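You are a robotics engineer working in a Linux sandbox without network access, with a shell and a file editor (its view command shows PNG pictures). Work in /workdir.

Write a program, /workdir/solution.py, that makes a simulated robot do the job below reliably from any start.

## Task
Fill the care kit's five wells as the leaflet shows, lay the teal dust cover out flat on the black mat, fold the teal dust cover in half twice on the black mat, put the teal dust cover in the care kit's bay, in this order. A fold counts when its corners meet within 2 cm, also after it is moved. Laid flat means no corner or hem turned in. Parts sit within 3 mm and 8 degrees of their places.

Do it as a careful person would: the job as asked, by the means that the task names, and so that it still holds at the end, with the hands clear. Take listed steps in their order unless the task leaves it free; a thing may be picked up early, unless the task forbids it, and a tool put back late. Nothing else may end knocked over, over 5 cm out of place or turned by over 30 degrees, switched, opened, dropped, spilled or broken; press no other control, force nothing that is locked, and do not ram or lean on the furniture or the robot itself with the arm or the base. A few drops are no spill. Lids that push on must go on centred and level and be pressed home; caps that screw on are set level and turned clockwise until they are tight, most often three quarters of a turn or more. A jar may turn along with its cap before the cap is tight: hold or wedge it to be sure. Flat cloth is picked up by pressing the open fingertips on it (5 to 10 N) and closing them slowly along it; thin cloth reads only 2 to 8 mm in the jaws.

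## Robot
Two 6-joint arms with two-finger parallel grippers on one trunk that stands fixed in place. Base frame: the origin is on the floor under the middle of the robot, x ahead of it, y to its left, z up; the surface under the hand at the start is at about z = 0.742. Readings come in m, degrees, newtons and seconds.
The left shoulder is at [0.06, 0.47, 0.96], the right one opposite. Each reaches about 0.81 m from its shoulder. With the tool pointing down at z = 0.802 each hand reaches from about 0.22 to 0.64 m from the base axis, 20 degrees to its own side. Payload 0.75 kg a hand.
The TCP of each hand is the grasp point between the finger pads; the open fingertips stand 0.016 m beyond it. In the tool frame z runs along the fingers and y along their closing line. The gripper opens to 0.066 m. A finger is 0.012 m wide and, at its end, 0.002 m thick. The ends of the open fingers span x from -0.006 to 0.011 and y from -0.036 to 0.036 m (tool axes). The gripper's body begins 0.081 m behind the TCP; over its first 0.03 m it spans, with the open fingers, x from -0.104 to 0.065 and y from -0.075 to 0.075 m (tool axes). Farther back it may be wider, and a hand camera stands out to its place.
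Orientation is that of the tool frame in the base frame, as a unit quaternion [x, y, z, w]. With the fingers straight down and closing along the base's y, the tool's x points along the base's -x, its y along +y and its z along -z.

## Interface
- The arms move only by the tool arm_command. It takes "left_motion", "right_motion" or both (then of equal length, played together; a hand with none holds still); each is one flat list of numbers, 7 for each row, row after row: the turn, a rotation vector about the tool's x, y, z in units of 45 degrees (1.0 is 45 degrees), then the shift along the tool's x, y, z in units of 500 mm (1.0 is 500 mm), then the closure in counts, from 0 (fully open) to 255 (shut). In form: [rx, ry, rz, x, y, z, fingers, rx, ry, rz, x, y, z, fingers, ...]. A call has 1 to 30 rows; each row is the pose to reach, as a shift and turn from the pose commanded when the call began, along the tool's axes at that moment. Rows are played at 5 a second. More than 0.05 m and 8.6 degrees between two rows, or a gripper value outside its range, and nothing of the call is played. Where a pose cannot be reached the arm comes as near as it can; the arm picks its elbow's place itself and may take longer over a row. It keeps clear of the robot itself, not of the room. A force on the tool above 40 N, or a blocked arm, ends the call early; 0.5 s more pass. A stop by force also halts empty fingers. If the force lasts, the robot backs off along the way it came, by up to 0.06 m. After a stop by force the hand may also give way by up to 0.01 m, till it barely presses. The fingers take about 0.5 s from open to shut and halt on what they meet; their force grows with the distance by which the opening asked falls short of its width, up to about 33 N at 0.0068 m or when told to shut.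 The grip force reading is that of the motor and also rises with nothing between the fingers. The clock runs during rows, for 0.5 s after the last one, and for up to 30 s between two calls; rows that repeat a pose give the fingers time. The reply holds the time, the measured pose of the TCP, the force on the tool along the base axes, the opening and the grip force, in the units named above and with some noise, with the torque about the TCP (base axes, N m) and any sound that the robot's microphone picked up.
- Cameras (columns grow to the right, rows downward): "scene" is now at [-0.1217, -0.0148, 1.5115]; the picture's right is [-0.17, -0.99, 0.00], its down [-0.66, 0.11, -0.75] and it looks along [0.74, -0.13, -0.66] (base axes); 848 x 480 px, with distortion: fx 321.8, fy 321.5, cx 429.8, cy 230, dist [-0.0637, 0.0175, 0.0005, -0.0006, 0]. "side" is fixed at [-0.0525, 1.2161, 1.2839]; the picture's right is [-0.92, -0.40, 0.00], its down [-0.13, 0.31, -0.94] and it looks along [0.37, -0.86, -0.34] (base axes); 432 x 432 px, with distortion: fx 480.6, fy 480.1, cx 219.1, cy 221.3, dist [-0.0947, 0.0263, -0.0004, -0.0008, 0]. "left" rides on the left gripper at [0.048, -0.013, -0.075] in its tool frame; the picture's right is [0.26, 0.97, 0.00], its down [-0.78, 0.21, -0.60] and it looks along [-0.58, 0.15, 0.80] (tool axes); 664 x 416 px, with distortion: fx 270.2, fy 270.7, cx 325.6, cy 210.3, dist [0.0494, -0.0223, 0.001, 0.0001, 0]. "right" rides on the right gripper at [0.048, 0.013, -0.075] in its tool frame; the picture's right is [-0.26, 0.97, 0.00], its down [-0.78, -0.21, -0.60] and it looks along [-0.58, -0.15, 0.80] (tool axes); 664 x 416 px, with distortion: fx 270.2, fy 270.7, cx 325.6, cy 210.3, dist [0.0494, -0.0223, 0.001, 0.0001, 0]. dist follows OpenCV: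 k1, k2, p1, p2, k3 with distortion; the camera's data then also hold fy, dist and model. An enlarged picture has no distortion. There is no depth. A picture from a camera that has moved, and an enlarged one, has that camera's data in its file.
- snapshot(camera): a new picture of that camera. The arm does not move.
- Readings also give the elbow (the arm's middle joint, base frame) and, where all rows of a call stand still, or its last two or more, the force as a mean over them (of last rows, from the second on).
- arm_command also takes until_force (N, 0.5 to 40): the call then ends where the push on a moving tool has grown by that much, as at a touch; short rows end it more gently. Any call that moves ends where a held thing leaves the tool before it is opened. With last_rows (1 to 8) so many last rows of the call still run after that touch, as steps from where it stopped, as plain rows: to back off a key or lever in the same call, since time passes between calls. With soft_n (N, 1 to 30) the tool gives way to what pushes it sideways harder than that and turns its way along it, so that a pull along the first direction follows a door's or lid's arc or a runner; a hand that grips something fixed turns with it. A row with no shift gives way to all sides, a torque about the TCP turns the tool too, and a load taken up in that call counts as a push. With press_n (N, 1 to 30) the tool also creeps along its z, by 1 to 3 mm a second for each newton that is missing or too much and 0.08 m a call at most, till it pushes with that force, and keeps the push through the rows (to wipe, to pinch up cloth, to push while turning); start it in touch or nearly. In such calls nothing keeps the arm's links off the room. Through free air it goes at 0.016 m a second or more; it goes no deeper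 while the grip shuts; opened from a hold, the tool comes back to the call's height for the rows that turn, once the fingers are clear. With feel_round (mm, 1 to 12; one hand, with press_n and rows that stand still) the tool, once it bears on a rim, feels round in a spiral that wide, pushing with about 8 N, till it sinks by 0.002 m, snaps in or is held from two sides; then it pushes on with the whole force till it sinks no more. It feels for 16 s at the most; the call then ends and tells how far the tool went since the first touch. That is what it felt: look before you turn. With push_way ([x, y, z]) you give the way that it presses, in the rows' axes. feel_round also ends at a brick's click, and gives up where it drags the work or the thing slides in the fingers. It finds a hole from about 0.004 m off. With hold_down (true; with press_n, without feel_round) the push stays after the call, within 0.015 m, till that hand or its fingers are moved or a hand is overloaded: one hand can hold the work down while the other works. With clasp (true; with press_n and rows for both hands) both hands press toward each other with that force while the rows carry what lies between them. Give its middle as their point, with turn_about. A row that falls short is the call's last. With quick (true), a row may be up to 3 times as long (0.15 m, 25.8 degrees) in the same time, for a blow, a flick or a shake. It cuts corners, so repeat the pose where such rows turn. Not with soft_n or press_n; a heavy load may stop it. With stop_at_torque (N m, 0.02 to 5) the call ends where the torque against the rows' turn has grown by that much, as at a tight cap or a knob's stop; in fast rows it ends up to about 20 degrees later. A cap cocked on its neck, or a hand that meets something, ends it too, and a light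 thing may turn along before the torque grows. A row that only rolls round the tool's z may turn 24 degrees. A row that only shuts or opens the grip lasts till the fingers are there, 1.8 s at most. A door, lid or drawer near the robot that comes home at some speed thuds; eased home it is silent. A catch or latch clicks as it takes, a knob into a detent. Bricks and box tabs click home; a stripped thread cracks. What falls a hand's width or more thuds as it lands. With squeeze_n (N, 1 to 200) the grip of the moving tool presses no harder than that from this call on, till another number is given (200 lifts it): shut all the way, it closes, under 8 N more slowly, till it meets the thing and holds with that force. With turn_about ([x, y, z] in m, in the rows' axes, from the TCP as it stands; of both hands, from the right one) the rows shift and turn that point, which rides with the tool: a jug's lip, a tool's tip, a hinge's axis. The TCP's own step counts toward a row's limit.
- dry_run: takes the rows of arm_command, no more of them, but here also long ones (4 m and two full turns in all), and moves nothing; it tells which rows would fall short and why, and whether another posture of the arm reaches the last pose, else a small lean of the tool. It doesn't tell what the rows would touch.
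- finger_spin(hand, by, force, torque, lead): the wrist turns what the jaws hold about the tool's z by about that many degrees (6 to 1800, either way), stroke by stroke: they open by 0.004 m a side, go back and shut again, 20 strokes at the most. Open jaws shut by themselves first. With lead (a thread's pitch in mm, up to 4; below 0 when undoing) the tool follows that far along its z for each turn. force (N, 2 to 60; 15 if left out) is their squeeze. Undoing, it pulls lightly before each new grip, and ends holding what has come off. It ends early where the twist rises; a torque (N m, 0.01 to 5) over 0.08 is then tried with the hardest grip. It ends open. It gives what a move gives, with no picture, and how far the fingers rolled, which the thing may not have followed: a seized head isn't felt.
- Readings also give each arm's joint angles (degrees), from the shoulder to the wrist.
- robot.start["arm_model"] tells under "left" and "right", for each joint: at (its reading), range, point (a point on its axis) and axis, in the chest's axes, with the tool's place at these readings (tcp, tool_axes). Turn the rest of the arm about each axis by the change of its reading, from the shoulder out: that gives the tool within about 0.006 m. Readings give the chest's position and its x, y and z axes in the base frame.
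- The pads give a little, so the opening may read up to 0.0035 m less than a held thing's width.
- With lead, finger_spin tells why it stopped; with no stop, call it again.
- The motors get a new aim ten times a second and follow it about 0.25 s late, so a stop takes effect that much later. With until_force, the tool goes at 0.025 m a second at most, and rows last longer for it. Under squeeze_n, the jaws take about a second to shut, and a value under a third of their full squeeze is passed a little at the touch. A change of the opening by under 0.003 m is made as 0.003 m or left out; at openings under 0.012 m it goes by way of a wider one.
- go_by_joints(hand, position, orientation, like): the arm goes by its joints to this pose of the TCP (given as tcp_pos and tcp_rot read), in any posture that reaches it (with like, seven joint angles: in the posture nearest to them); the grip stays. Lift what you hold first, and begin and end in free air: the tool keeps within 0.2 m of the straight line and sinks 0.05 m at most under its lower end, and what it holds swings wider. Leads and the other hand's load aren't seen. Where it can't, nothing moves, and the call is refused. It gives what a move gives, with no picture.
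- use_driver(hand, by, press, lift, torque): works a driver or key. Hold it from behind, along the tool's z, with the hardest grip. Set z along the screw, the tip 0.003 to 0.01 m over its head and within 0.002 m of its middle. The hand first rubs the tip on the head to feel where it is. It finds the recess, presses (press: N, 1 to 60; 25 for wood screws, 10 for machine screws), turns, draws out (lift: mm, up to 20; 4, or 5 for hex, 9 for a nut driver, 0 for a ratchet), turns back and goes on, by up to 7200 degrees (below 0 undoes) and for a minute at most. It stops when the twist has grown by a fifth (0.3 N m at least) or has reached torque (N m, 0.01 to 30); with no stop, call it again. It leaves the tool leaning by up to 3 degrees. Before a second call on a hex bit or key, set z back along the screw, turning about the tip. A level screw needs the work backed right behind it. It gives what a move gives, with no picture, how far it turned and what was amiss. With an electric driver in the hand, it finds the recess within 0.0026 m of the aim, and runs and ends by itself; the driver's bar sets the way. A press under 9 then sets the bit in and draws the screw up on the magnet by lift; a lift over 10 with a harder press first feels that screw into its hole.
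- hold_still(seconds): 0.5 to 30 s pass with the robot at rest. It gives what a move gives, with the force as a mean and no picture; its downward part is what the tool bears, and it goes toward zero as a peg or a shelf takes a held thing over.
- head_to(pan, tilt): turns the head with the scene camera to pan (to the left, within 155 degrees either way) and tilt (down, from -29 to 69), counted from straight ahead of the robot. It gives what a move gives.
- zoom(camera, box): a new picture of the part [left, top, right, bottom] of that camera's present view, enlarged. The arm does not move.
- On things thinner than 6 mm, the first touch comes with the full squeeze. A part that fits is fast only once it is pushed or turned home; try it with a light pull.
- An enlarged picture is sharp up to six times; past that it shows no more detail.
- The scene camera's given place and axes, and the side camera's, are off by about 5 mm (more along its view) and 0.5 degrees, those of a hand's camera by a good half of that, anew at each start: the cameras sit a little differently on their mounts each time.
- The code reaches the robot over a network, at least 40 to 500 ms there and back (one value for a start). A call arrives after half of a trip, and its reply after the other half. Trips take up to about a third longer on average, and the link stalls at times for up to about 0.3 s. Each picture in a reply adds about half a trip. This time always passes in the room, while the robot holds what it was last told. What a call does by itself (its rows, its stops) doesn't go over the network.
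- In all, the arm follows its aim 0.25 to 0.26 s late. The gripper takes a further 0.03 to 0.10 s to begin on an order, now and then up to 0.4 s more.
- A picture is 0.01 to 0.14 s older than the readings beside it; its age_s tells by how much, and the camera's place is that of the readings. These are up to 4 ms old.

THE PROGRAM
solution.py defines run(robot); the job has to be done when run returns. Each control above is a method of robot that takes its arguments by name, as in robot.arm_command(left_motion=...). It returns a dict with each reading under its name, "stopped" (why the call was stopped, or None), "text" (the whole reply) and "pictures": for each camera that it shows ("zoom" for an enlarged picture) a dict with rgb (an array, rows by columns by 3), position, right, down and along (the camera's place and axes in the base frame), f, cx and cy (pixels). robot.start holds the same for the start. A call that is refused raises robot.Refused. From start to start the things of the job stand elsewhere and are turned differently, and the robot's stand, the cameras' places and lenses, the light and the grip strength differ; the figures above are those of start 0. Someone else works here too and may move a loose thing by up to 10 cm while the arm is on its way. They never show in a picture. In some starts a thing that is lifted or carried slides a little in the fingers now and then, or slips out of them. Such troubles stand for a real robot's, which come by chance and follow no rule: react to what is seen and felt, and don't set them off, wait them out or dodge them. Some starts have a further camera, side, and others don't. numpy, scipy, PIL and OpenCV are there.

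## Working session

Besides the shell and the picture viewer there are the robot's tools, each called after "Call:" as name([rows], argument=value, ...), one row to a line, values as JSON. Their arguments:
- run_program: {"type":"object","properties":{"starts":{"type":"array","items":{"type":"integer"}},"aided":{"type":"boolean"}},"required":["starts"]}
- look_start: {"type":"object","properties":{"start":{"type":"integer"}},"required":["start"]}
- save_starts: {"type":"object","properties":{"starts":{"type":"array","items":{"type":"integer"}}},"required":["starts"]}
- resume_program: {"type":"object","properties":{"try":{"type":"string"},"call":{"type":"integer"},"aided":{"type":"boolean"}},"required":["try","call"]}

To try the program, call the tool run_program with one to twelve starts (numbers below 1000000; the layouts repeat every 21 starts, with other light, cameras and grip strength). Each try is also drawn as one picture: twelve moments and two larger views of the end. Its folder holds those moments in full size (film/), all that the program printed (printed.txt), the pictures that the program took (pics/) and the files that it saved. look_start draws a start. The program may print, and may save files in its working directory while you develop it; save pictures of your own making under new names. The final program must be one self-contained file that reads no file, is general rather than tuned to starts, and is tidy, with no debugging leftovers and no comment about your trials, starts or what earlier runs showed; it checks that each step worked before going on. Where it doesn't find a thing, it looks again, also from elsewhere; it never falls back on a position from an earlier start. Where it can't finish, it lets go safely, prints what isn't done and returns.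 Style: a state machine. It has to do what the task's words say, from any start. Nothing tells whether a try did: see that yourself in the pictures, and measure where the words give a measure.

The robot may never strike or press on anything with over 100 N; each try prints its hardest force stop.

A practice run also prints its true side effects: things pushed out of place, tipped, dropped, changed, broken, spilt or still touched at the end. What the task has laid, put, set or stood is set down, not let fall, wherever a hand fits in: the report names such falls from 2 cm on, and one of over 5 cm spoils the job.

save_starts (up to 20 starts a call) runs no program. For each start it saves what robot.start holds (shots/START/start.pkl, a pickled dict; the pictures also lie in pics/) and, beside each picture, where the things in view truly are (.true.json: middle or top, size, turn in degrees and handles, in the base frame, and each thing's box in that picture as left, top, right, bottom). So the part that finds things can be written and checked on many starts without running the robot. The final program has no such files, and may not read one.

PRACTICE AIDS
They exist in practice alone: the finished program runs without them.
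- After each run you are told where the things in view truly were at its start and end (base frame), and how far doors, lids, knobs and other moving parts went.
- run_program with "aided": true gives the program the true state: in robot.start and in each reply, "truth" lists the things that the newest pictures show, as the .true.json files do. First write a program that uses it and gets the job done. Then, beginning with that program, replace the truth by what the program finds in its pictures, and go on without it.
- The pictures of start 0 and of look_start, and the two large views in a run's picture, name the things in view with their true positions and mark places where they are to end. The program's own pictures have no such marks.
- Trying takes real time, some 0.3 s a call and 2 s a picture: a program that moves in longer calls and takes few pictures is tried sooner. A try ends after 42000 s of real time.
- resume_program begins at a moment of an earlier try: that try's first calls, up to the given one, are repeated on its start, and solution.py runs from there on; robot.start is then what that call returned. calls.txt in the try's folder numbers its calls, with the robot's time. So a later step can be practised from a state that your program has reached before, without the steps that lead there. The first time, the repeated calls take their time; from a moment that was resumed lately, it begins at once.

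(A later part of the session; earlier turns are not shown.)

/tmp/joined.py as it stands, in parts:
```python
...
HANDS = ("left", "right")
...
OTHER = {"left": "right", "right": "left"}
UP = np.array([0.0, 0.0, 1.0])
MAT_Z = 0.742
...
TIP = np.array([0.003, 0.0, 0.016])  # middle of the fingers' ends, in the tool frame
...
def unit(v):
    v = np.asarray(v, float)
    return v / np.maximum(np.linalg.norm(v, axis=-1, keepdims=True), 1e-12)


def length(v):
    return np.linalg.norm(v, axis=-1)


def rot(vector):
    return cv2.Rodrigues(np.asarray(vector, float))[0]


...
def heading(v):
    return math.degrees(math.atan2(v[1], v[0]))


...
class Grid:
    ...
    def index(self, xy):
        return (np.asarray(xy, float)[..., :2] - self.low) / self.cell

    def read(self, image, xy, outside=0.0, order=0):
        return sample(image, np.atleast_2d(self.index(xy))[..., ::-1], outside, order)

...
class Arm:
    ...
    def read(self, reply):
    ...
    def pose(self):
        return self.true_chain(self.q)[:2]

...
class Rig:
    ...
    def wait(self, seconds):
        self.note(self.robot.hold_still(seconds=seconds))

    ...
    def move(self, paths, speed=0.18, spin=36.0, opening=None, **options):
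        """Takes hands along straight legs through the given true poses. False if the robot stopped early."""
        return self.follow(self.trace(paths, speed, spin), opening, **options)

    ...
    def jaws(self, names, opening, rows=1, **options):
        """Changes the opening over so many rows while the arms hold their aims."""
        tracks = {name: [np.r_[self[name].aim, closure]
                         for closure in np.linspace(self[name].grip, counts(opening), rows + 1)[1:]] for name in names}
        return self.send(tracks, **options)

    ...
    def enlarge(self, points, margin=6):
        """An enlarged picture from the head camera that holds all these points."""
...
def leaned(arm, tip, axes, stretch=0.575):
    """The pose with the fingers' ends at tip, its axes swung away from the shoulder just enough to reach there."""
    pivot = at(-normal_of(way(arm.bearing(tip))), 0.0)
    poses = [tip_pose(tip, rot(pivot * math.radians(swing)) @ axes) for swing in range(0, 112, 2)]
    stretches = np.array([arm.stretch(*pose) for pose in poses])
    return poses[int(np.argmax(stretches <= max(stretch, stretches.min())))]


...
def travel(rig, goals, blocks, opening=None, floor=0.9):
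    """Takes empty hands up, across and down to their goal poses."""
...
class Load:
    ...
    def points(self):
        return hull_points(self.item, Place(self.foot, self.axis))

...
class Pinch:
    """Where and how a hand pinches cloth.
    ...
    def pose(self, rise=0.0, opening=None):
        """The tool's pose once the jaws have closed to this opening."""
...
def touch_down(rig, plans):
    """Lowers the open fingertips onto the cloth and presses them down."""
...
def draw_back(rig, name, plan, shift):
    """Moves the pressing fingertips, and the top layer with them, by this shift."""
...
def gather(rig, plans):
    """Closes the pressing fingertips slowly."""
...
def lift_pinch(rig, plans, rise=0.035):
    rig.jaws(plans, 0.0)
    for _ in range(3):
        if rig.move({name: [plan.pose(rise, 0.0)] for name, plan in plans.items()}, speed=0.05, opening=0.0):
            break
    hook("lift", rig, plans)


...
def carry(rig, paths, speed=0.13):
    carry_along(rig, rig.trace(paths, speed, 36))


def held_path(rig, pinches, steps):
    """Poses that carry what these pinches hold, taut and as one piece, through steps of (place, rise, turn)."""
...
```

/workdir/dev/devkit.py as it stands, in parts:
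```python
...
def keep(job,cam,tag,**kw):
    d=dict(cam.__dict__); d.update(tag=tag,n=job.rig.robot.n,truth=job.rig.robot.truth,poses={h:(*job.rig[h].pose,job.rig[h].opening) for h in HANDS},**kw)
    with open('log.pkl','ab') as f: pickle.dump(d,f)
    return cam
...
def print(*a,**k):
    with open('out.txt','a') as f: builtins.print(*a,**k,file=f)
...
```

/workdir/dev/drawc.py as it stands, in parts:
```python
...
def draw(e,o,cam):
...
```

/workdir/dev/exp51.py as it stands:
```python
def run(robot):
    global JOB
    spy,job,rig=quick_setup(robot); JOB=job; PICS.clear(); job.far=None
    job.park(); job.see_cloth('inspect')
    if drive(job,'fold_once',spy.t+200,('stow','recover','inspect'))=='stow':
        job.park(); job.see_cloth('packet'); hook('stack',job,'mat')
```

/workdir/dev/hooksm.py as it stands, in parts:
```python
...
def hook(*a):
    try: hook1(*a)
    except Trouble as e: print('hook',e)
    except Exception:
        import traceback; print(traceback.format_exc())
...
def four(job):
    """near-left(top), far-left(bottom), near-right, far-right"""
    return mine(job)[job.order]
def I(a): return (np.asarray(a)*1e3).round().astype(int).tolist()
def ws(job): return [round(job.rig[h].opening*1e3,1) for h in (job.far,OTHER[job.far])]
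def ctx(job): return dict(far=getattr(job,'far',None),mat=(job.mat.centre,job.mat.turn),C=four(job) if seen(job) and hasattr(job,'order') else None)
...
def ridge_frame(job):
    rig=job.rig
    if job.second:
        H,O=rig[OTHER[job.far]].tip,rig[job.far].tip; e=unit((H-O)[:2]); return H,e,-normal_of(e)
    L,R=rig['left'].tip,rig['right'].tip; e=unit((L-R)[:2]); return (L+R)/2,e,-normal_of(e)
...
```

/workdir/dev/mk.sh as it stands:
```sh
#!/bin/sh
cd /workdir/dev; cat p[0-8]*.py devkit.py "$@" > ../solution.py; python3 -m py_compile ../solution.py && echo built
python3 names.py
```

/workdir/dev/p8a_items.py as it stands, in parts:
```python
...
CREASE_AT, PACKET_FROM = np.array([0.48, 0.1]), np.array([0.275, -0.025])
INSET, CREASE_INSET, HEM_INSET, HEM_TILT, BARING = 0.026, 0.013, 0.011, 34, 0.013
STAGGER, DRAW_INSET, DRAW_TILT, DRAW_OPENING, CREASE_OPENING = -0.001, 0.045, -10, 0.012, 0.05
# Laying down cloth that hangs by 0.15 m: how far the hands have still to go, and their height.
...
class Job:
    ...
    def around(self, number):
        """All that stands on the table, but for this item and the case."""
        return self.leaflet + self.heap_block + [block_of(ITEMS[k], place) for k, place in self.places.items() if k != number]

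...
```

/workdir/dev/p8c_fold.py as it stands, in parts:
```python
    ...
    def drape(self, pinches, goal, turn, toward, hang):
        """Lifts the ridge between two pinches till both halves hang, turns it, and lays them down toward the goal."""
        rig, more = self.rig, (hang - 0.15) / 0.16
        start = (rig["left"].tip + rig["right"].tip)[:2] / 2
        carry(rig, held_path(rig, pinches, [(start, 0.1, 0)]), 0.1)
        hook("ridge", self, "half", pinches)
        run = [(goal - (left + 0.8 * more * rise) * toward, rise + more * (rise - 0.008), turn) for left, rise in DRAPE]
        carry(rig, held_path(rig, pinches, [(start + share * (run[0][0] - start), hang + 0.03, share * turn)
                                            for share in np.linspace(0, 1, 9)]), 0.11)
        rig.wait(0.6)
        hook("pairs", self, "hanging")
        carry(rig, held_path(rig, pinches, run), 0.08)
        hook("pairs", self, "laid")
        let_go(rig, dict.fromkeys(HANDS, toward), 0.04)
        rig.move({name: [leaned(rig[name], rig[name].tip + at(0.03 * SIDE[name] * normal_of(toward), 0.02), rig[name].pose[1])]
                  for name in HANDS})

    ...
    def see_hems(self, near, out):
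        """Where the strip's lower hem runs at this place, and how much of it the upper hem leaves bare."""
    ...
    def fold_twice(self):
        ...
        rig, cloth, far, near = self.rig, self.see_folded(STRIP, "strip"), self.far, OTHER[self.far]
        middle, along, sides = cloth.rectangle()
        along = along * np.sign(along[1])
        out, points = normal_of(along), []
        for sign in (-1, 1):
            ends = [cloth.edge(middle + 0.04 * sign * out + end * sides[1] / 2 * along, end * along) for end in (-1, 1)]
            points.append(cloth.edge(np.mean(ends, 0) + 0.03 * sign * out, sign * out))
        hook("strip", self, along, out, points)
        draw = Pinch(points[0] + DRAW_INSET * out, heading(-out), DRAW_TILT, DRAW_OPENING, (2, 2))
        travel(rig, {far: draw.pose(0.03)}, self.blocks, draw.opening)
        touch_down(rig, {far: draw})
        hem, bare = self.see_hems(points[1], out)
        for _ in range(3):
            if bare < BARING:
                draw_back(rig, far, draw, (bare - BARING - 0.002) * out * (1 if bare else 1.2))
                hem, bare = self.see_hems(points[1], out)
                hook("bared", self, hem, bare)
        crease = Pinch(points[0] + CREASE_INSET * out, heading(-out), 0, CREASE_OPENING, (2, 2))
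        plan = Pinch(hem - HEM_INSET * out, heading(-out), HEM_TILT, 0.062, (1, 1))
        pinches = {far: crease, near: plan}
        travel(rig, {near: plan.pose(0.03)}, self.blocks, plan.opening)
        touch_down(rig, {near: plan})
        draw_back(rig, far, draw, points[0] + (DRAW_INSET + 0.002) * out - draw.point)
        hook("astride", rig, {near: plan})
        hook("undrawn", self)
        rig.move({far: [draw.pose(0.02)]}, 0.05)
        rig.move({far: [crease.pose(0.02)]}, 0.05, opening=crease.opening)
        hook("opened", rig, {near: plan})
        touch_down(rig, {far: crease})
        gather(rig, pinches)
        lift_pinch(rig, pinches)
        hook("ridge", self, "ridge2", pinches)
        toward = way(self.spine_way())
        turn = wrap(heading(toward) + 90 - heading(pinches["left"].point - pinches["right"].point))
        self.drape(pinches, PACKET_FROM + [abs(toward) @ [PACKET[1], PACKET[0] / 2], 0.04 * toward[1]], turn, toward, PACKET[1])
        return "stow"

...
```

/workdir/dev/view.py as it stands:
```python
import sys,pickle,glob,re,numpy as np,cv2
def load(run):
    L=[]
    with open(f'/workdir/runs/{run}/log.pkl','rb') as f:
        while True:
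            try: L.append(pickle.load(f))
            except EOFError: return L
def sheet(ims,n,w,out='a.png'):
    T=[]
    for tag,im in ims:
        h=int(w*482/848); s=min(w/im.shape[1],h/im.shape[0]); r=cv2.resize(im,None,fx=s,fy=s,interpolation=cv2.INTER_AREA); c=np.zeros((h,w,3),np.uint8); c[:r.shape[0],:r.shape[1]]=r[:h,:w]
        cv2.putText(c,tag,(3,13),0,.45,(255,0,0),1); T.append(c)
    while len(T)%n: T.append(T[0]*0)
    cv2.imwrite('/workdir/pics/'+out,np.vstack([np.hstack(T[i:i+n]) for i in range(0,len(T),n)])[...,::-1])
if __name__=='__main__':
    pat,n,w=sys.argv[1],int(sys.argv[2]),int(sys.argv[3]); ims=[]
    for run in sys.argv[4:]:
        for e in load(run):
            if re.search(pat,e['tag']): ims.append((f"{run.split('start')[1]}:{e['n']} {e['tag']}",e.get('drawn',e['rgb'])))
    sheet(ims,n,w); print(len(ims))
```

```bash
cd /workdir/dev; grep -vE "PINCH|^SEE|rect" ../runs/112_start4/out.txt | cut -c1-200; python3 view.py 'bared|downH|astrideH|openedH|ridge2|half2|hanging2|packet' 3 640 112_start4
```

```text
resumed from (np.float64(0.0), '/workdir/runs/105_start4/ckpt_66.pkl')
== STATE fold_once 67 t 175
F flat z [1, 11, 3, 1] sides [313, 309, 437, 433]
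F ridge    ridge-wise [222, 220, -217, -214] cross [-135, 132, -135, 134] z [1, 8, 3, 1] [2.4, 2.2]
F laid     ridge-wise [222, 222, -214, -214] cross [-141, -137, -142, -139] z [2, 2, 9, 2] [2.4, 2.2]
== STATE fold_twice 81 t 221
F strip    out [-5, -9, -7, -11] along [220, 220, -217, -216] z [2, 2, 9, 3] width 159 skew 0 [ 0.491 -0.103]
    downO off [-1, 0, -1] w 10.8 bank -0.12 tilt 10.11
   lines 0.09180581204750324
   lines 0.574971414145387
F bared    out [-6, -9, -8, -11] along [211, 220, -208, -216] hem -2 bare 16 O at -130
    downH off [0, 1, 0] w 61.0 bank 0.07 tilt -33.90
    astrideH off [0, 1, 0] w 61.0 bank 0.10 tilt -34.09
F undrawn  out [-7, -9, -7, -11] along [211, 220, -210, -216] O at -112
    openedH off [0, 1, 0] w 61.0 bank 0.15 tilt -34.14
    downO off [-2, -1, -1] w 50.5 bank -0.22 tilt 0.17
    shutO off [-2, 0, -1] w 3.8 bank -0.20 tilt 0.28
    shutH off [0, 0, 0] w 4.3 bank 0.21 tilt -33.94
    liftO off [-3, 1, 0] w 1.9 bank -0.18 tilt 0.28
    liftH off [1, 3, -2] w 4.3 bank 0.39 tilt -33.59
F ridge2   ridge-wise [18, 13, 18, 8] cross [182, 196, -182, -195] z [2, 2, 7, 6] [1.9, 4.3]
F half2    ridge-wise [18, 11, 25, 14] cross [142, 158, -141, -155] z [2, 3, 6, 6] [1.9, 4.3]
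F hanging2 ridge-wise [3, -8, 26, 10] cross [-1, 2, -9, -12] z [68, 50, 69, 52] [1.9, 4.1]
F laid2    ridge-wise [18, 4, 35, 20] cross [-175, -199, -182, -197] z [1, 1, 4, 7] [1.9, 4.3]
== END stow 117 298.6
F mat      [[12, -4, 1], [-14, -11, 1], [10, 14, 4], [-9, 2, 7]] GAP 35 plan 35 
9
```

View /workdir/pics/a.png

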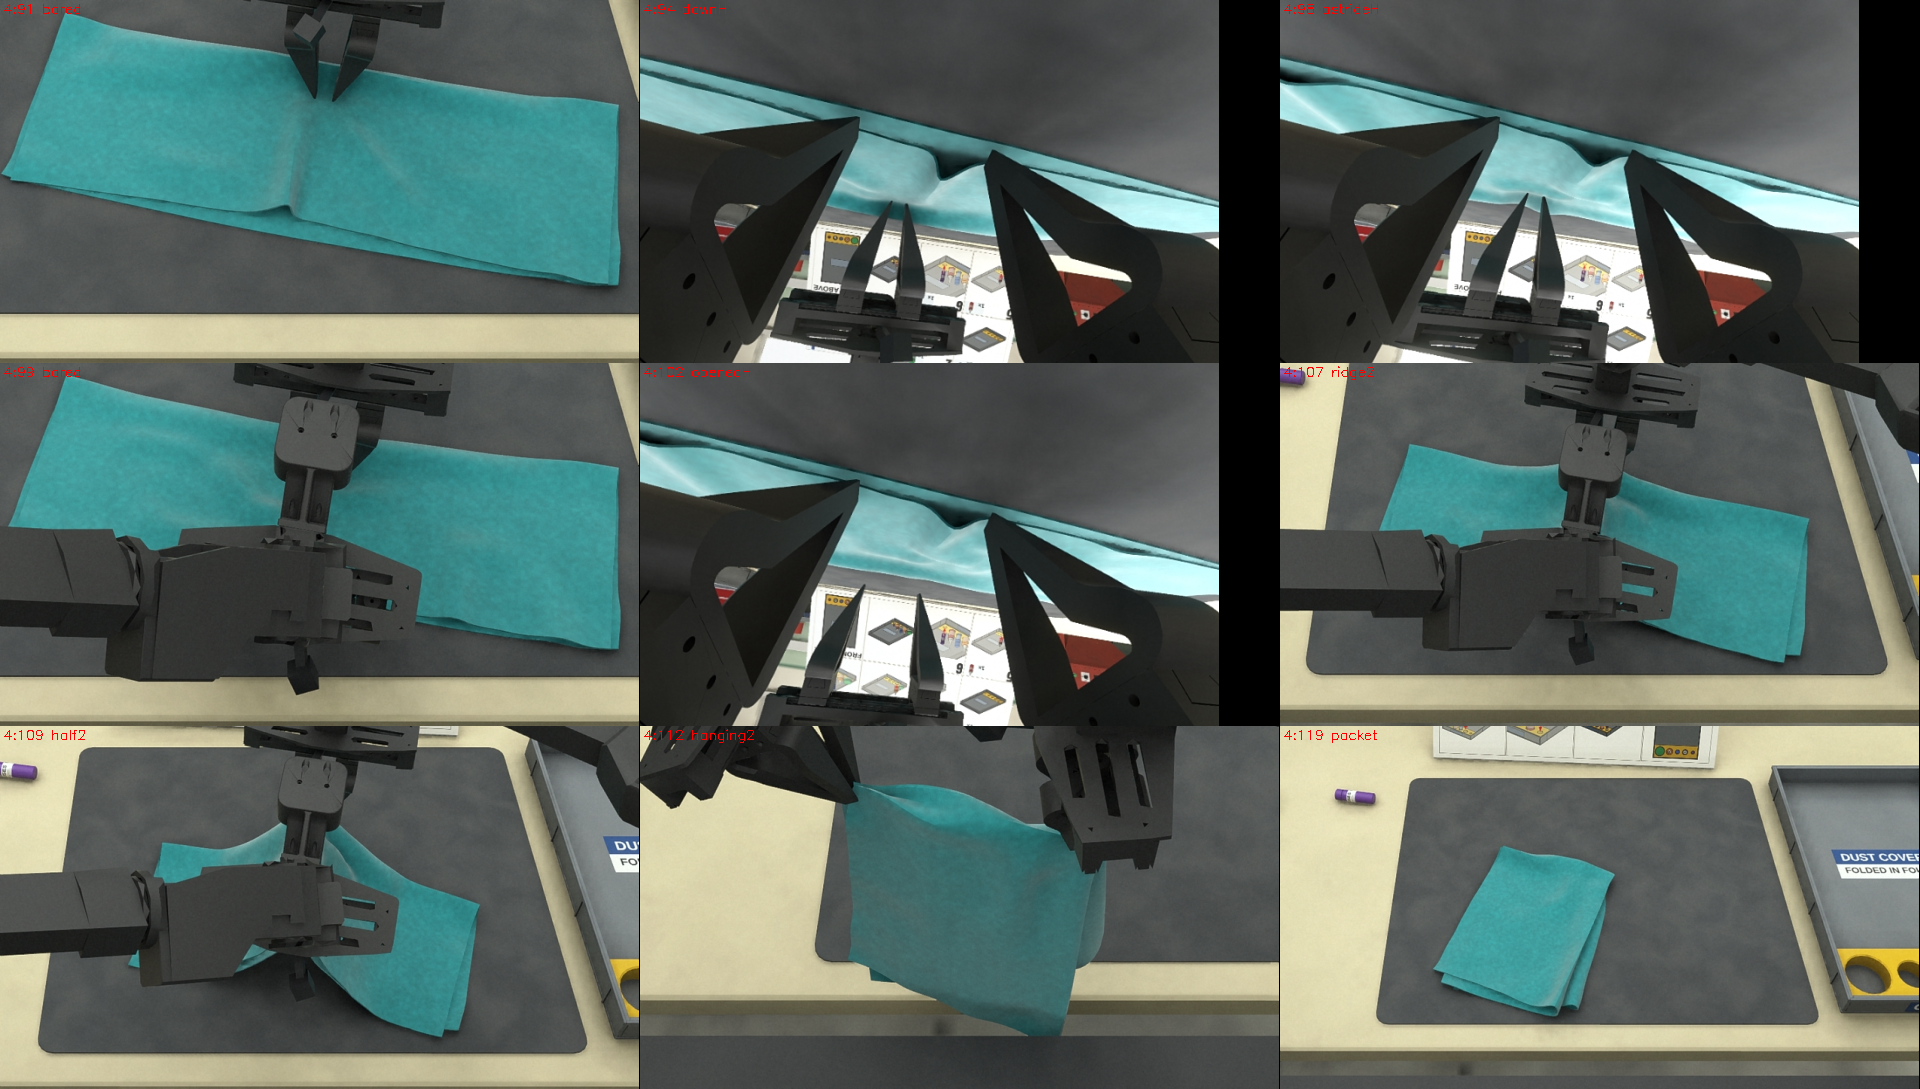

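```bash
cd /workdir/dev
python3 - <<'E'
s=open('p8c_fold.py').read()
a=s.index('        draw = Pinch(points[0]'); b=s.index('        hook("ridge", self, "ridge2", pinches)')
s=s[:a]+'''        crease = Pinch(points[0] + CREASE_INSET * out, heading(-out), 0, CREASE_OPENING, (2, 2))
        travel(rig, {far: crease.pose(0.03)}, self.blocks, crease.opening)
        touch_down(rig, {far: crease})
        gather(rig, {far: crease})
        lift_pinch(rig, {far: crease}, 0.006)
        for _ in range(4):
            hem, bare = self.see_hems(points[1], out)
            hook("bared", self, hem, bare)
            if bare > BARING:
                break
            crease.point = crease.point - (BARING + 0.003 - bare) * out
            carry(rig, {far: [crease.pose(0.006, 0.0)]}, 0.03)
        plan = Pinch(hem - HEM_INSET * out, heading(-out), HEM_TILT, 0.062, (1, 1))
        pinches = {far: crease, near: plan}
        travel(rig, {near: plan.pose(0.03)}, self.blocks, plan.opening)
        touch_down(rig, {near: plan})
        gather(rig, {near: plan})
        lift_pinch(rig, pinches)
'''+s[b:]
s=s.replace('''        hook("pairs", self, "hanging")
''','''        hook("pairs", self, "hanging")
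        hook("probe", self, pinches, (run[0][0], hang + 0.03, turn))
''')
open('p8c_fold.py','w').write(s)
s=open('p8a_items.py').read()
s=s.replace("0.026, 0.013, 0.011, 34, 0.013","0.026, 0.026, 0.011, 34, 0.012")
open('p8a_items.py','w').write(s)
open('exp53.py','w').write('''_h1=hook1
def hook1(kind,*a):
    if kind!='probe': return _h1(kind,*a)
    job,P,step=a; rig=job.rig
    if not job.second: return
    O,H=job.far,OTHER[job.far]
    def show(tag,pic=True):
        rig.wait(.5); m=(rig['left'].tip+rig['right'].tip)/2
        keep(job,rig.enlarge(around(m,.04,.13,(m[2]+.02,m[2]-.25))),'probe'+tag,**ctx(job)); o,e,n=ridge_frame(job); C=four(job)
        print('F %-8s'%tag,'ridge-wise',I((C[:,:2]-o[:2])@e),'cross',I((C[:,:2]-o[:2])@n),'z',I(C[:,2]-MAT_Z),ws(job),'D',I(length(rig[O].tip-rig[H].tip)))
    poses=held_path(rig,P,[step]); tips={h:poses[h][0][0]+poses[h][0][1]@TIP for h in HANDS}; e=unit(tips[H]-tips[O]); push=0
    def go(dO=0,yawO=0,yawH=0,zO=0):
        carry(rig,{h:[leaned(rig[h],tips[h]+(dO*e+zO*UP)*(h==O),rot(UP*math.radians(yawO if h==O else yawH))@poses[h][0][1],.588)] for h in HANDS},.04)
    for push in (.008,.016,.022):
        go(push); show('push%d'%(push*1e3))
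    go(push,yawO=20); show('yawO20'); go(push,yawH=-20); show('yawH-20'); go(push,yawH=20); show('yawH20'); go(push,zO=.025); show('Oup'); go(push,zO=-.02); show('Odown'); go(push); show('back')
    P[O].point=P[O].point+push*unit(P[H].point-P[O].point)
'''+open('exp51.py').read())
E
./mk.sh hooksm.py exp53.py
```

```text
built
undefined []
```

Call:
resume_program(try="086_start4", call=61, aided=true)

```text
start 4: the program ran to its end; ended at 349 s after 87 calls; force stops 0; side effects: kit taps on the floor; picture: runs/113_start4/film.png
truly, at the start (base frame, m): small grease tub middle [0.618, 0.352, 0.764], turned -72.0 degrees; oil dropper bottle middle [0.356, 0.219, 0.789], turned 28.0 degrees; spare tap tube middle [0.398, 0.281, 0.784], turned -112.0 degrees; push grease gun middle [0.501, 0.252, 0.789], turned -107.0 degrees; fuse vial middle [0.628, 0.201, 0.768], turned 5.0 degrees; teal dust cover middle [0.516, -0.122, 0.766], its own corners [[0.553, -0.078, 0.743], [0.619, -0.152, 0.745], [0.474, -0.091, 0.777], [0.375, -0.097, 0.743]], 18% lying open; black mat top [0.48, -0.08, 0.742], turned -90.0 degrees; care kit's bay top [0.515, -0.475, 0.744], turned -90.0 degrees
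truly, at the end (base frame, m): small grease tub middle [0.62, 0.398, 0.764], turned -79.0 degrees; oil dropper bottle middle [0.356, 0.434, 0.757], turned -2.0 degrees; push grease gun middle [0.4, 0.461, 0.754], turned 166.0 degrees; fuse vial middle [0.634, 0.243, 0.748], turned -9.0 degrees; teal dust cover middle [0.412, -0.002, 0.748], its own corners [[0.348, 0.105, 0.743], [0.297, 0.05, 0.744], [0.377, 0.124, 0.746], [0.355, 0.118, 0.75]], 27% lying open; black mat top [0.48, -0.08, 0.742], turned -90.0 degrees; care kit's bay top [0.515, -0.475, 0.744], turned -90.0 degrees; care kit case middle [0.482, -0.475, 0.757], turned -90.0 degrees
```

```bash
cd /workdir/dev; grep -vE "PINCH|^SEE|rect" ../runs/113_start4/out.txt | cut -c1-200; python3 view.py 'bared|downH|half2|hanging2|probe(push|back|Oup)|packet' 4 480 113_start4
```

```text
resumed from (np.float64(0.0), '/workdir/runs/105_start4/ckpt_66.pkl')
== STATE fold_once 67 t 175
F flat z [1, 11, 3, 1] sides [313, 309, 437, 433]
   [stopped] 70 stopped in row 4 (right hand): the held thing left the tool; the commanded pose is now the measured one
   [stopped] 71 stopped in row 4 (left hand): the held thing left the tool; the commanded pose is now the measured one
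   [stopped] 72 stopped in row 8 (right hand): the held thing left the tool; the commanded pose is now the measured one
F ridge    ridge-wise [220, 220, -218, -215] cross [-137, 134, -137, 136] z [1, 10, 3, 1] [1.9, 2.2]
F laid     ridge-wise [222, 222, -214, -213] cross [-142, -139, -143, -140] z [3, 2, 8, 2] [1.9, 1.9]
== STATE fold_twice 84 t 223
F strip    out [-6, -9, -7, -10] along [221, 220, -216, -214] z [3, 2, 9, 2] width 157 skew 0 [ 0.486 -0.102]
    downO off [-1, -1, -1] w 48.9 bank -0.22 tilt 0.18
    shutO off [-1, 0, -1] w 2.7 bank -0.05 tilt 0.14
    liftO off [0, 0, -26] w 1.9 bank 0.14 tilt -0.31
   lines 0.3702817053859008
F bared    out [-14, -15, -14, -16] along [210, 219, -207, -215] hem -2 bare 3 O at -131
   lines 0.6568175418296036
F bared    out [-12, -15, -13, -16] along [203, 217, -202, -212] hem -6 bare 6 O at -142
   lines 0.6759236674121746
F bared    out [-13, -15, -13, -16] along [198, 214, -195, -209] hem -12 bare 9 O at -152
   lines 0.6578703441353355
F bared    out [-14, -15, -12, -16] along [194, 214, -191, -208] hem -13 bare 12 O at -157
    downH off [-1, -1, 0] w 61.0 bank -0.06 tilt -34.08
    shutH off [0, 1, 0] w 4.6 bank 0.25 tilt -33.98
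    liftO off [1, 0, 0] w 1.9 bank 0.11 tilt -0.04
    liftH off [1, -1, 0] w 4.3 bank -0.29 tilt -34.00
F ridge2   ridge-wise [30, 29, 34, 30] cross [159, 181, -163, -177] z [2, 2, 6, 6] [1.9, 4.3]
F half2    ridge-wise [34, 31, 37, 32] cross [115, 138, -119, -135] z [1, 2, 6, 6] [1.9, 4.3]
F hanging2 ridge-wise [26, 25, 38, 27] cross [1, 1, -7, -10] z [87, 64, 88, 67] [1.9, 4.3]
F push8    ridge-wise [29, 29, 41, 31] cross [-2, -2, -13, -13] z [88, 65, 90, 69] [1.9, 4.1] D 128
F push16   ridge-wise [32, 32, 43, 33] cross [-3, -2, -14, -13] z [88, 65, 90, 69] [1.9, 4.3] D 120
F push22   ridge-wise [34, 35, 45, 35] cross [-4, -4, -16, -15] z [89, 66, 91, 69] [1.9, 4.3] D 113
F yawO20   ridge-wise [37, 35, 47, 37] cross [-5, -3, -16, -16] z [90, 66, 93, 70] [1.9, 4.3] D 114
F yawH-20  ridge-wise [23, 33, 48, 39] cross [1, -3, -5, -12] z [71, 65, 91, 70] [1.9, 3.8] D 114
F yawH20   ridge-wise [2, 34, 50, 39] cross [4, -1, -15, -12] z [55, 64, 92, 69] [1.9, 3.8] D 114
F Oup      ridge-wise [-23, 4, 25, 4] cross [15, 0, -13, -14] z [61, 63, 86, 65] [1.9, 3.8] D 116
F Odown    ridge-wise [-15, 54, 69, 61] cross [27, 5, -17, -6] z [27, 71, 102, 77] [1.9, 3.8] D 116
F back     ridge-wise [-39, 31, 51, 38] cross [18, -1, -10, -11] z [33, 64, 93, 70] [1.9, 3.8] D 115
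F laid2    ridge-wise [-39, 28, 54, 43] cross [-216, -183, -160, -180] z [2, 1, 4, 8] [2.4, 3.8]
== END stow 151 341.7
F mat      [[-47, -49, 2], [4, 6, 1], [33, 25, 4], [11, 19, 8]] GAP 109 plan 109 
13
```

View /workdir/pics/a.png

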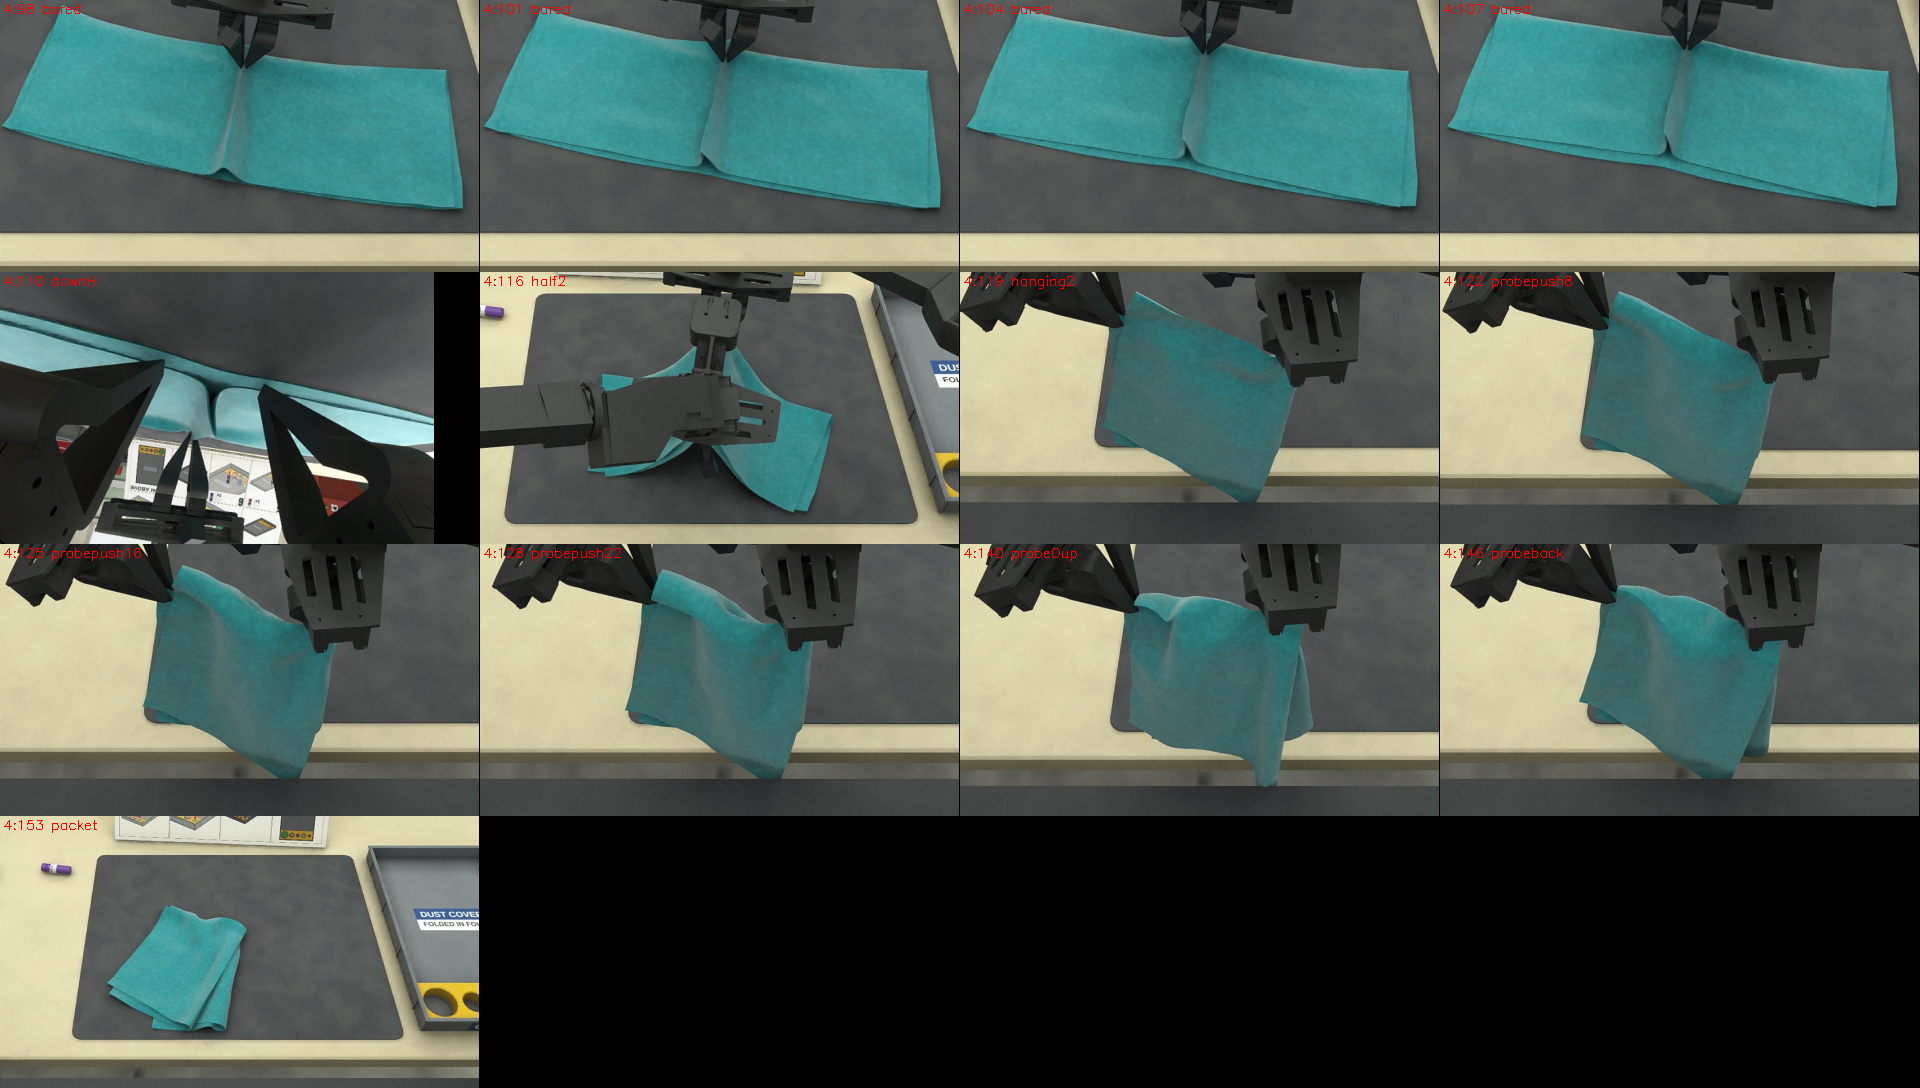

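```bash
cd /workdir/dev
python3 - <<'E'
s=open('p8c_fold.py').read()
a=s.index('        crease = Pinch(points[0]'); b=s.index('        hook("ridge", self, "ridge2", pinches)')
s=s[:a]+'''        draw = Pinch(points[0] + DRAW_INSET * out, heading(-out), DRAW_TILT, DRAW_OPENING, (2, 2))
        hem, bare = self.see_hems(points[1], out)
        travel(rig, {far: draw.pose(0.03)}, self.blocks, draw.opening)
        touch_down(rig, {far: draw})
        for _ in range(4):
            if bare < BARING:
                draw_back(rig, far, draw, (bare - BARING - 0.002) * out)
                hem, bare = self.see_hems(points[1], out)
                hook("bared", self, hem, bare)
        crease = Pinch(points[0] + CREASE_INSET * out, heading(-out), 0, CREASE_OPENING, (2, 2))
        plan = Pinch(hem - HEM_INSET * out, heading(-out), HEM_TILT, HEM_OPENING, (1, 1))
        pinches = {far: crease, near: plan}
        travel(rig, {near: plan.pose(0.03)}, self.blocks, plan.opening)
        touch_down(rig, {near: plan})
        rig.move({far: [draw.pose(0.03)]}, 0.05)
        rig.move({far: [crease.pose(0.03)]}, 0.05, opening=crease.opening)
        gather(rig, {near: plan})
        rig.jaws([near], 0.0)
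        hook("opened", rig, {near: plan})
        hook("undrawn", self)
        touch_down(rig, {far: crease})
        gather(rig, {far: crease})
        lift_pinch(rig, pinches)
'''+s[b:]
s=s.replace('''        hook("probe", self, pinches, (run[0][0], hang + 0.03, turn))
''','')
open('p8c_fold.py','w').write(s)
s=open('p8a_items.py').read()
s=s.replace("0.026, 0.026, 0.011, 34, 0.012","0.026, 0.015, 0.011, 34, 0.0075").replace("STAGGER, DRAW_INSET","HEM_OPENING = 0.056\nSTAGGER, DRAW_INSET")
open('p8a_items.py','w').write(s)
E
./mk.sh hooksm.py exp51.py
```

```text
built
undefined []
```

Call:
resume_program(try="086_start4", call=61, aided=true)

```text
start 4: the program ran to its end; ended at 325 s after 69 calls; force stops 0; side effects: kit taps on the floor; picture: runs/114_start4/film.png
truly, at the start (base frame, m): small grease tub middle [0.618, 0.352, 0.764], turned -72.0 degrees; oil dropper bottle middle [0.356, 0.219, 0.789], turned 28.0 degrees; spare tap tube middle [0.398, 0.281, 0.784], turned -112.0 degrees; push grease gun middle [0.501, 0.252, 0.789], turned -107.0 degrees; fuse vial middle [0.628, 0.201, 0.768], turned 5.0 degrees; teal dust cover middle [0.516, -0.122, 0.766], its own corners [[0.553, -0.078, 0.743], [0.619, -0.152, 0.745], [0.474, -0.091, 0.777], [0.375, -0.097, 0.743]], 18% lying open; black mat top [0.48, -0.08, 0.742], turned -90.0 degrees; care kit's bay top [0.515, -0.475, 0.744], turned -90.0 degrees
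truly, at the end (base frame, m): small grease tub middle [0.62, 0.398, 0.764], turned -79.0 degrees; oil dropper bottle middle [0.356, 0.434, 0.757], turned -2.0 degrees; push grease gun middle [0.4, 0.461, 0.754], turned 166.0 degrees; fuse vial middle [0.634, 0.243, 0.748], turned -9.0 degrees; teal dust cover middle [0.401, -0.007, 0.746], its own corners [[0.324, 0.1, 0.743], [0.294, 0.056, 0.743], [0.337, 0.101, 0.752], [0.328, 0.103, 0.75]], 28% lying open; black mat top [0.48, -0.08, 0.742], turned -90.0 degrees; care kit's bay top [0.515, -0.475, 0.744], turned -90.0 degrees; care kit case middle [0.482, -0.475, 0.757], turned -90.0 degrees
```

```bash
cd /workdir/dev; grep -vE "PINCH|^SEE|rect|stopped" ../runs/114_start4/out.txt | cut -c1-200; python3 view.py 'bared|downH|openedH|half2|hanging2|packet' 4 480 114_start4
```

```text
resumed from (np.float64(0.0), '/workdir/runs/105_start4/ckpt_66.pkl')
== STATE fold_once 67 t 175
F flat z [1, 11, 3, 1] sides [313, 309, 437, 433]
F ridge    ridge-wise [221, 220, -217, -214] cross [-136, 133, -136, 136] z [1, 9, 3, 1] [1.9, 1.9]
F laid     ridge-wise [222, 222, -215, -213] cross [-142, -138, -142, -139] z [4, 3, 8, 2] [1.9, 1.9]
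== STATE fold_twice 82 t 219
F strip    out [-7, -11, -7, -11] along [220, 219, -217, -215] z [4, 3, 8, 3] width 156 skew 0 [ 0.483 -0.099]
   lines 0.10279123263202022
    downO off [0, -2, -1] w 11.1 bank -0.23 tilt 10.12
   lines 0.6039688520906168
F bared    out [-8, -11, -7, -11] along [217, 219, -212, -215] hem -2 bare 7 O at -120
   lines 0.6098904739124988
F bared    out [-8, -11, -7, -11] along [216, 219, -211, -215] hem -2 bare 8 O at -121
    downH off [0, 2, 0] w 54.5 bank 0.10 tilt -33.92
    shutH off [-1, 1, 0] w 2.4 bank 0.36 tilt -33.90
    openedH off [-1, 1, 0] w 2.4 bank 0.27 tilt -33.83
F undrawn  out [4, 0, 5, 1] along [198, 206, -196, -199] O at -141
    downO off [-1, 1, -1] w 50.5 bank -0.12 tilt 0.10
    shutO off [-1, -1, -1] w 1.9 bank -0.07 tilt 0.28
    liftO off [-1, -1, -4] w 1.9 bank -0.54 tilt 0.40
    liftH off [-1, 2, -4] w 2.2 bank 0.40 tilt -33.78
F ridge2   ridge-wise [15, 14, 6, 5] cross [185, 200, -189, -196] z [3, 3, 8, 5] [1.9, 2.2]
F half2    ridge-wise [15, 14, 11, 9] cross [149, 163, -150, -159] z [4, 4, 8, 6] [1.9, 2.2]
F hanging2 ridge-wise [-48, 10, -2, 5] cross [5, -6, -11, -16] z [31, 45, 60, 49] [1.9, 2.2]
F laid2    ridge-wise [-48, 3, 10, 10] cross [-218, -203, -195, -202] z [1, 1, 9, 7] [3.5, 2.2]
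== END stow 128 311.1
F mat      [[-27, -34, 1], [3, 10, 1], [16, 11, 10], [7, 13, 8]] GAP 63 plan 62 
8
```

View /workdir/pics/a.png

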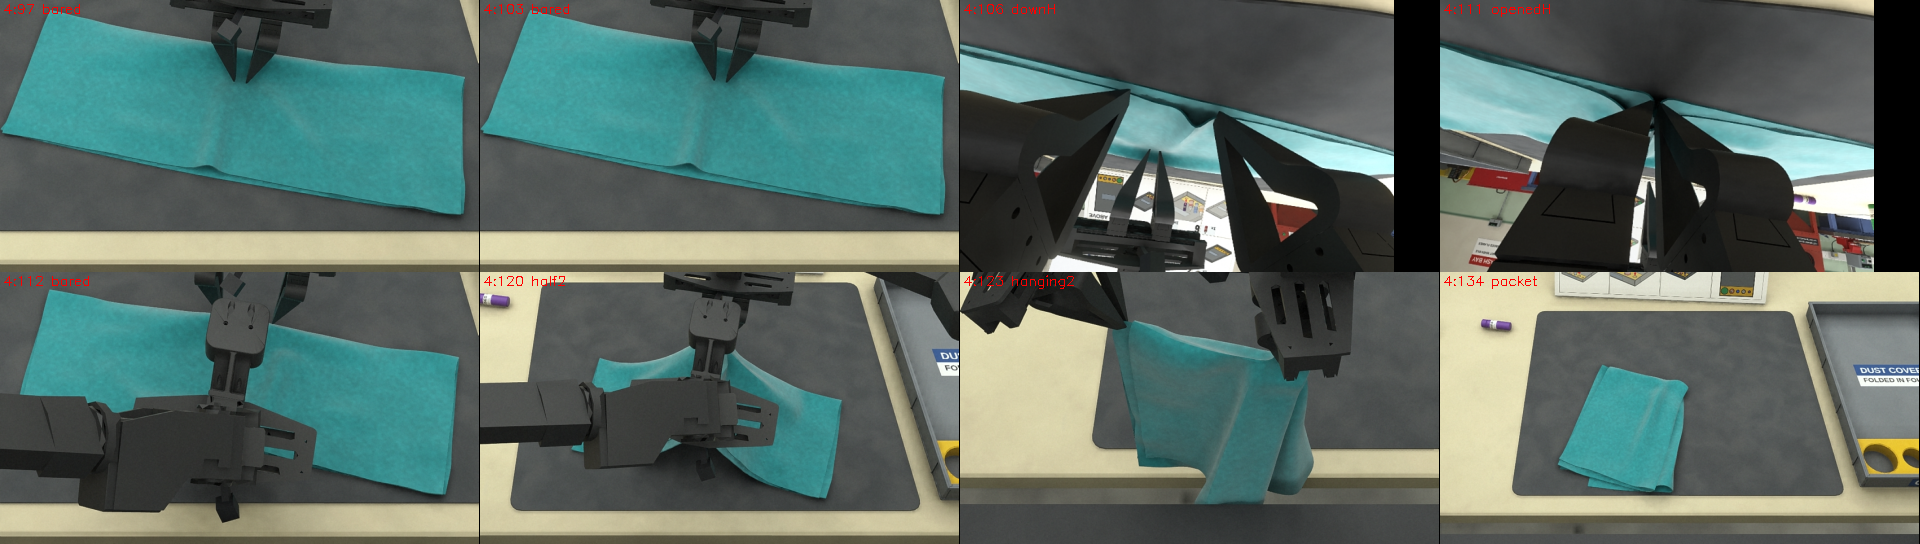

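```bash
cd /workdir/dev; cat view.py; sed -n 1,60p p6_cloth.py; grep -n "class Grid" -A28 p1_base.py; grep -n "^TIP\|^def tip_pose" -A2 p*.py
```

```text
import sys,pickle,glob,re,numpy as np,cv2
def load(run):
    L=[]
    with open(f'/workdir/runs/{run}/log.pkl','rb') as f:
        while True:
            try: L.append(pickle.load(f))
            except EOFError: return L
def sheet(ims,n,w,out='a.png'):
    T=[]
    for tag,im in ims:
        h=int(w*482/848); s=min(w/im.shape[1],h/im.shape[0]); r=cv2.resize(im,None,fx=s,fy=s,interpolation=cv2.INTER_AREA); c=np.zeros((h,w,3),np.uint8); c[:r.shape[0],:r.shape[1]]=r[:h,:w]
        cv2.putText(c,tag,(3,13),0,.45,(255,0,0),1); T.append(c)
    while len(T)%n: T.append(T[0]*0)
    cv2.imwrite('/workdir/pics/'+out,np.vstack([np.hstack(T[i:i+n]) for i in range(0,len(T),n)])[...,::-1])
if __name__=='__main__':
    pat,n,w=sys.argv[1],int(sys.argv[2]),int(sys.argv[3]); ims=[]
    for run in sys.argv[4:]:
        for e in load(run):
            if re.search(pat,e['tag']): ims.append((f"{run.split('start')[1]}:{e['n']} {e['tag']}",e.get('drawn',e['rgb'])))
    sheet(ims,n,w); print(len(ims))

# ---------------------------------------------------------------- seeing the cloth

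CLOTH = np.array([0.30, 0.44])  # along x and y, once it is laid out
STRIP, PACKET = CLOTH / [2, 1], CLOTH / 2
HEM_SPAN, DIAGONAL_SPAN = 0.422, 0.485  # between two pinches, when the cloth is taut
CLOTH_Z = MAT_Z + 0.0012

Tip = collections.namedtuple("Tip", "point inward angle clutter")


def teal(camera):
    """Mask of the cloth's colour."""
    red, green, blue = cv2.split(cv2.GaussianBlur(camera.rgb.astype(np.float32), (0, 0), 0.8))
    cyan = np.minimum(green, blue)
    return (cyan - red > 0.24 * cyan + 4) & (abs(green - blue) < 0.55 * (np.maximum(green, blue) - red))


def dark_lines(camera, mask):
    """The thin shadows that hems and folds throw on the cloth below them, from 0 to 1."""
    value = cv2.GaussianBlur(np.log(camera.rgb[..., 1:].astype(np.float32).mean(2) + 3), (0, 0), 1.0)
    xx, yy, xy = (cv2.Sobel(value, -1, dx, dy, ksize=3) / 4 for dx, dy in ((2, 0), (0, 2), (1, 1)))
    ridge = (xx + yy) / 2 + np.hypot((xx - yy) / 2, xy)
    within = cv2.erode(mask.astype(np.uint8), np.ones((5, 5), np.uint8)) > 0
    grain = max(float(np.median(ridge[within])), 0.002) if within.any() else 1.0
    return cv2.dilate(np.clip(ridge / (3 * grain) - 1, 0, 1) * within, np.ones((3, 3), np.uint8))


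class Outline:
    """The cloth's silhouette and the lines within it, laid onto the mat's plane."""

    def __init__(self, camera, contour, z):
        self.cut_off = bool(((contour < 2) | (contour > camera.size - 3)).any())
        points = camera.ground(ndimage.gaussian_filter1d(contour, 1.0, axis=0, mode="wrap"), z)[:, :2]
        if cv2.contourArea(points.astype(np.float32), True) < 0:
            points = points[::-1]
        closed = np.vstack([points, points[:1]])
        run = np.r_[0, np.cumsum(length(np.diff(closed, axis=0)))]
        marks = np.arange(0, run[-1], 0.001)
        self.points = np.c_[np.interp(marks, run, closed[:, 0]), np.interp(marks, run, closed[:, 1])]
        self.area = cv2.contourArea(points.astype(np.float32))
        self.grid = Grid(points.min(0) - 0.06, points.max(0) + 0.06, 0.001)
        self.mask = self.grid.fill(points)
        self.centre = self.grid.xy[self.mask].mean(0)
        self.depth = self.grid.cell * (ndimage.distance_transform_edt(self.mask) - ndimage.distance_transform_edt(~self.mask))
        seen = cv2.fillPoly(np.zeros(camera.rgb.shape[:2], np.uint8), [contour.astype(np.int32)], 1)
        self.lines = self.grid.view(camera, z, dark_lines(camera, seen))
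        self.tips = self.find_tips()

    def inside(self, xy):
        """How far inside the silhouette these points lie; below zero outside."""
        return self.grid.read(self.depth, xy, -0.06, 1)

    def find_tips(self):
        """The places where the silhouette comes to a point."""
        def opening_angle(reach):
            ahead, behind = (np.roll(self.points, k, 0) - self.points for k in (-reach, reach))
            angle = np.arctan2((normal_of(ahead) * behind).sum(1), (ahead * behind).sum(1)) % (2 * np.pi)
            return np.degrees(angle), unit(unit(ahead) + unit(behind))

142:class Grid:
143-    """A raster over the table: rows run along x, columns along y."""
144-
145-    def __init__(self, low, high, cell):
146-        self.low, self.cell = np.asarray(low, float), cell
147-        self.shape = tuple(np.ceil((np.asarray(high) - self.low) / cell).astype(int))
148-        self.xy = self.place(np.stack(np.indices(self.shape), -1))
149-
150-    def place(self, index):
151-        return self.low + np.asarray(index, float) * self.cell
152-
153-    def index(self, xy):
154-        return (np.asarray(xy, float)[..., :2] - self.low) / self.cell
155-
156-    def read(self, image, xy, outside=0.0, order=0):
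157-        return sample(image, np.atleast_2d(self.index(xy))[..., ::-1], outside, order)
158-
159-    def view(self, camera, z, image=None):
160-        """The camera's picture (or an image of its size), laid onto the plane at height z."""
161-        pixels = camera.pixel(at(self.xy, z)).astype(np.float32)
162-        return cv2.remap(camera.rgb if image is None else image, pixels[..., 0], pixels[..., 1], cv2.INTER_LINEAR)
163-
164-    def fill(self, polygon):
165-        mask = np.zeros(self.shape, np.uint8)
166-        cv2.fillPoly(mask, [np.round(self.index(polygon)[:, ::-1] * 16).astype(np.int32)], 1, shift=4)
167-        return mask > 0
168-
p1_base.py:23:TIP = np.array([0.003, 0.0, 0.016])  # middle of the fingers' ends, in the tool frame
p1_base.py-24-CAMERA_PLACE = np.array([0.048, 0.0, -0.075])
p1_base.py-25-
--
p2_arm.py:146:def tip_pose(tip, axes):
p2_arm.py-147-    """The tool pose that puts the fingers' ends at tip."""
p2_arm.py-148-    return np.asarray(tip, float) - axes @ TIP, axes
```

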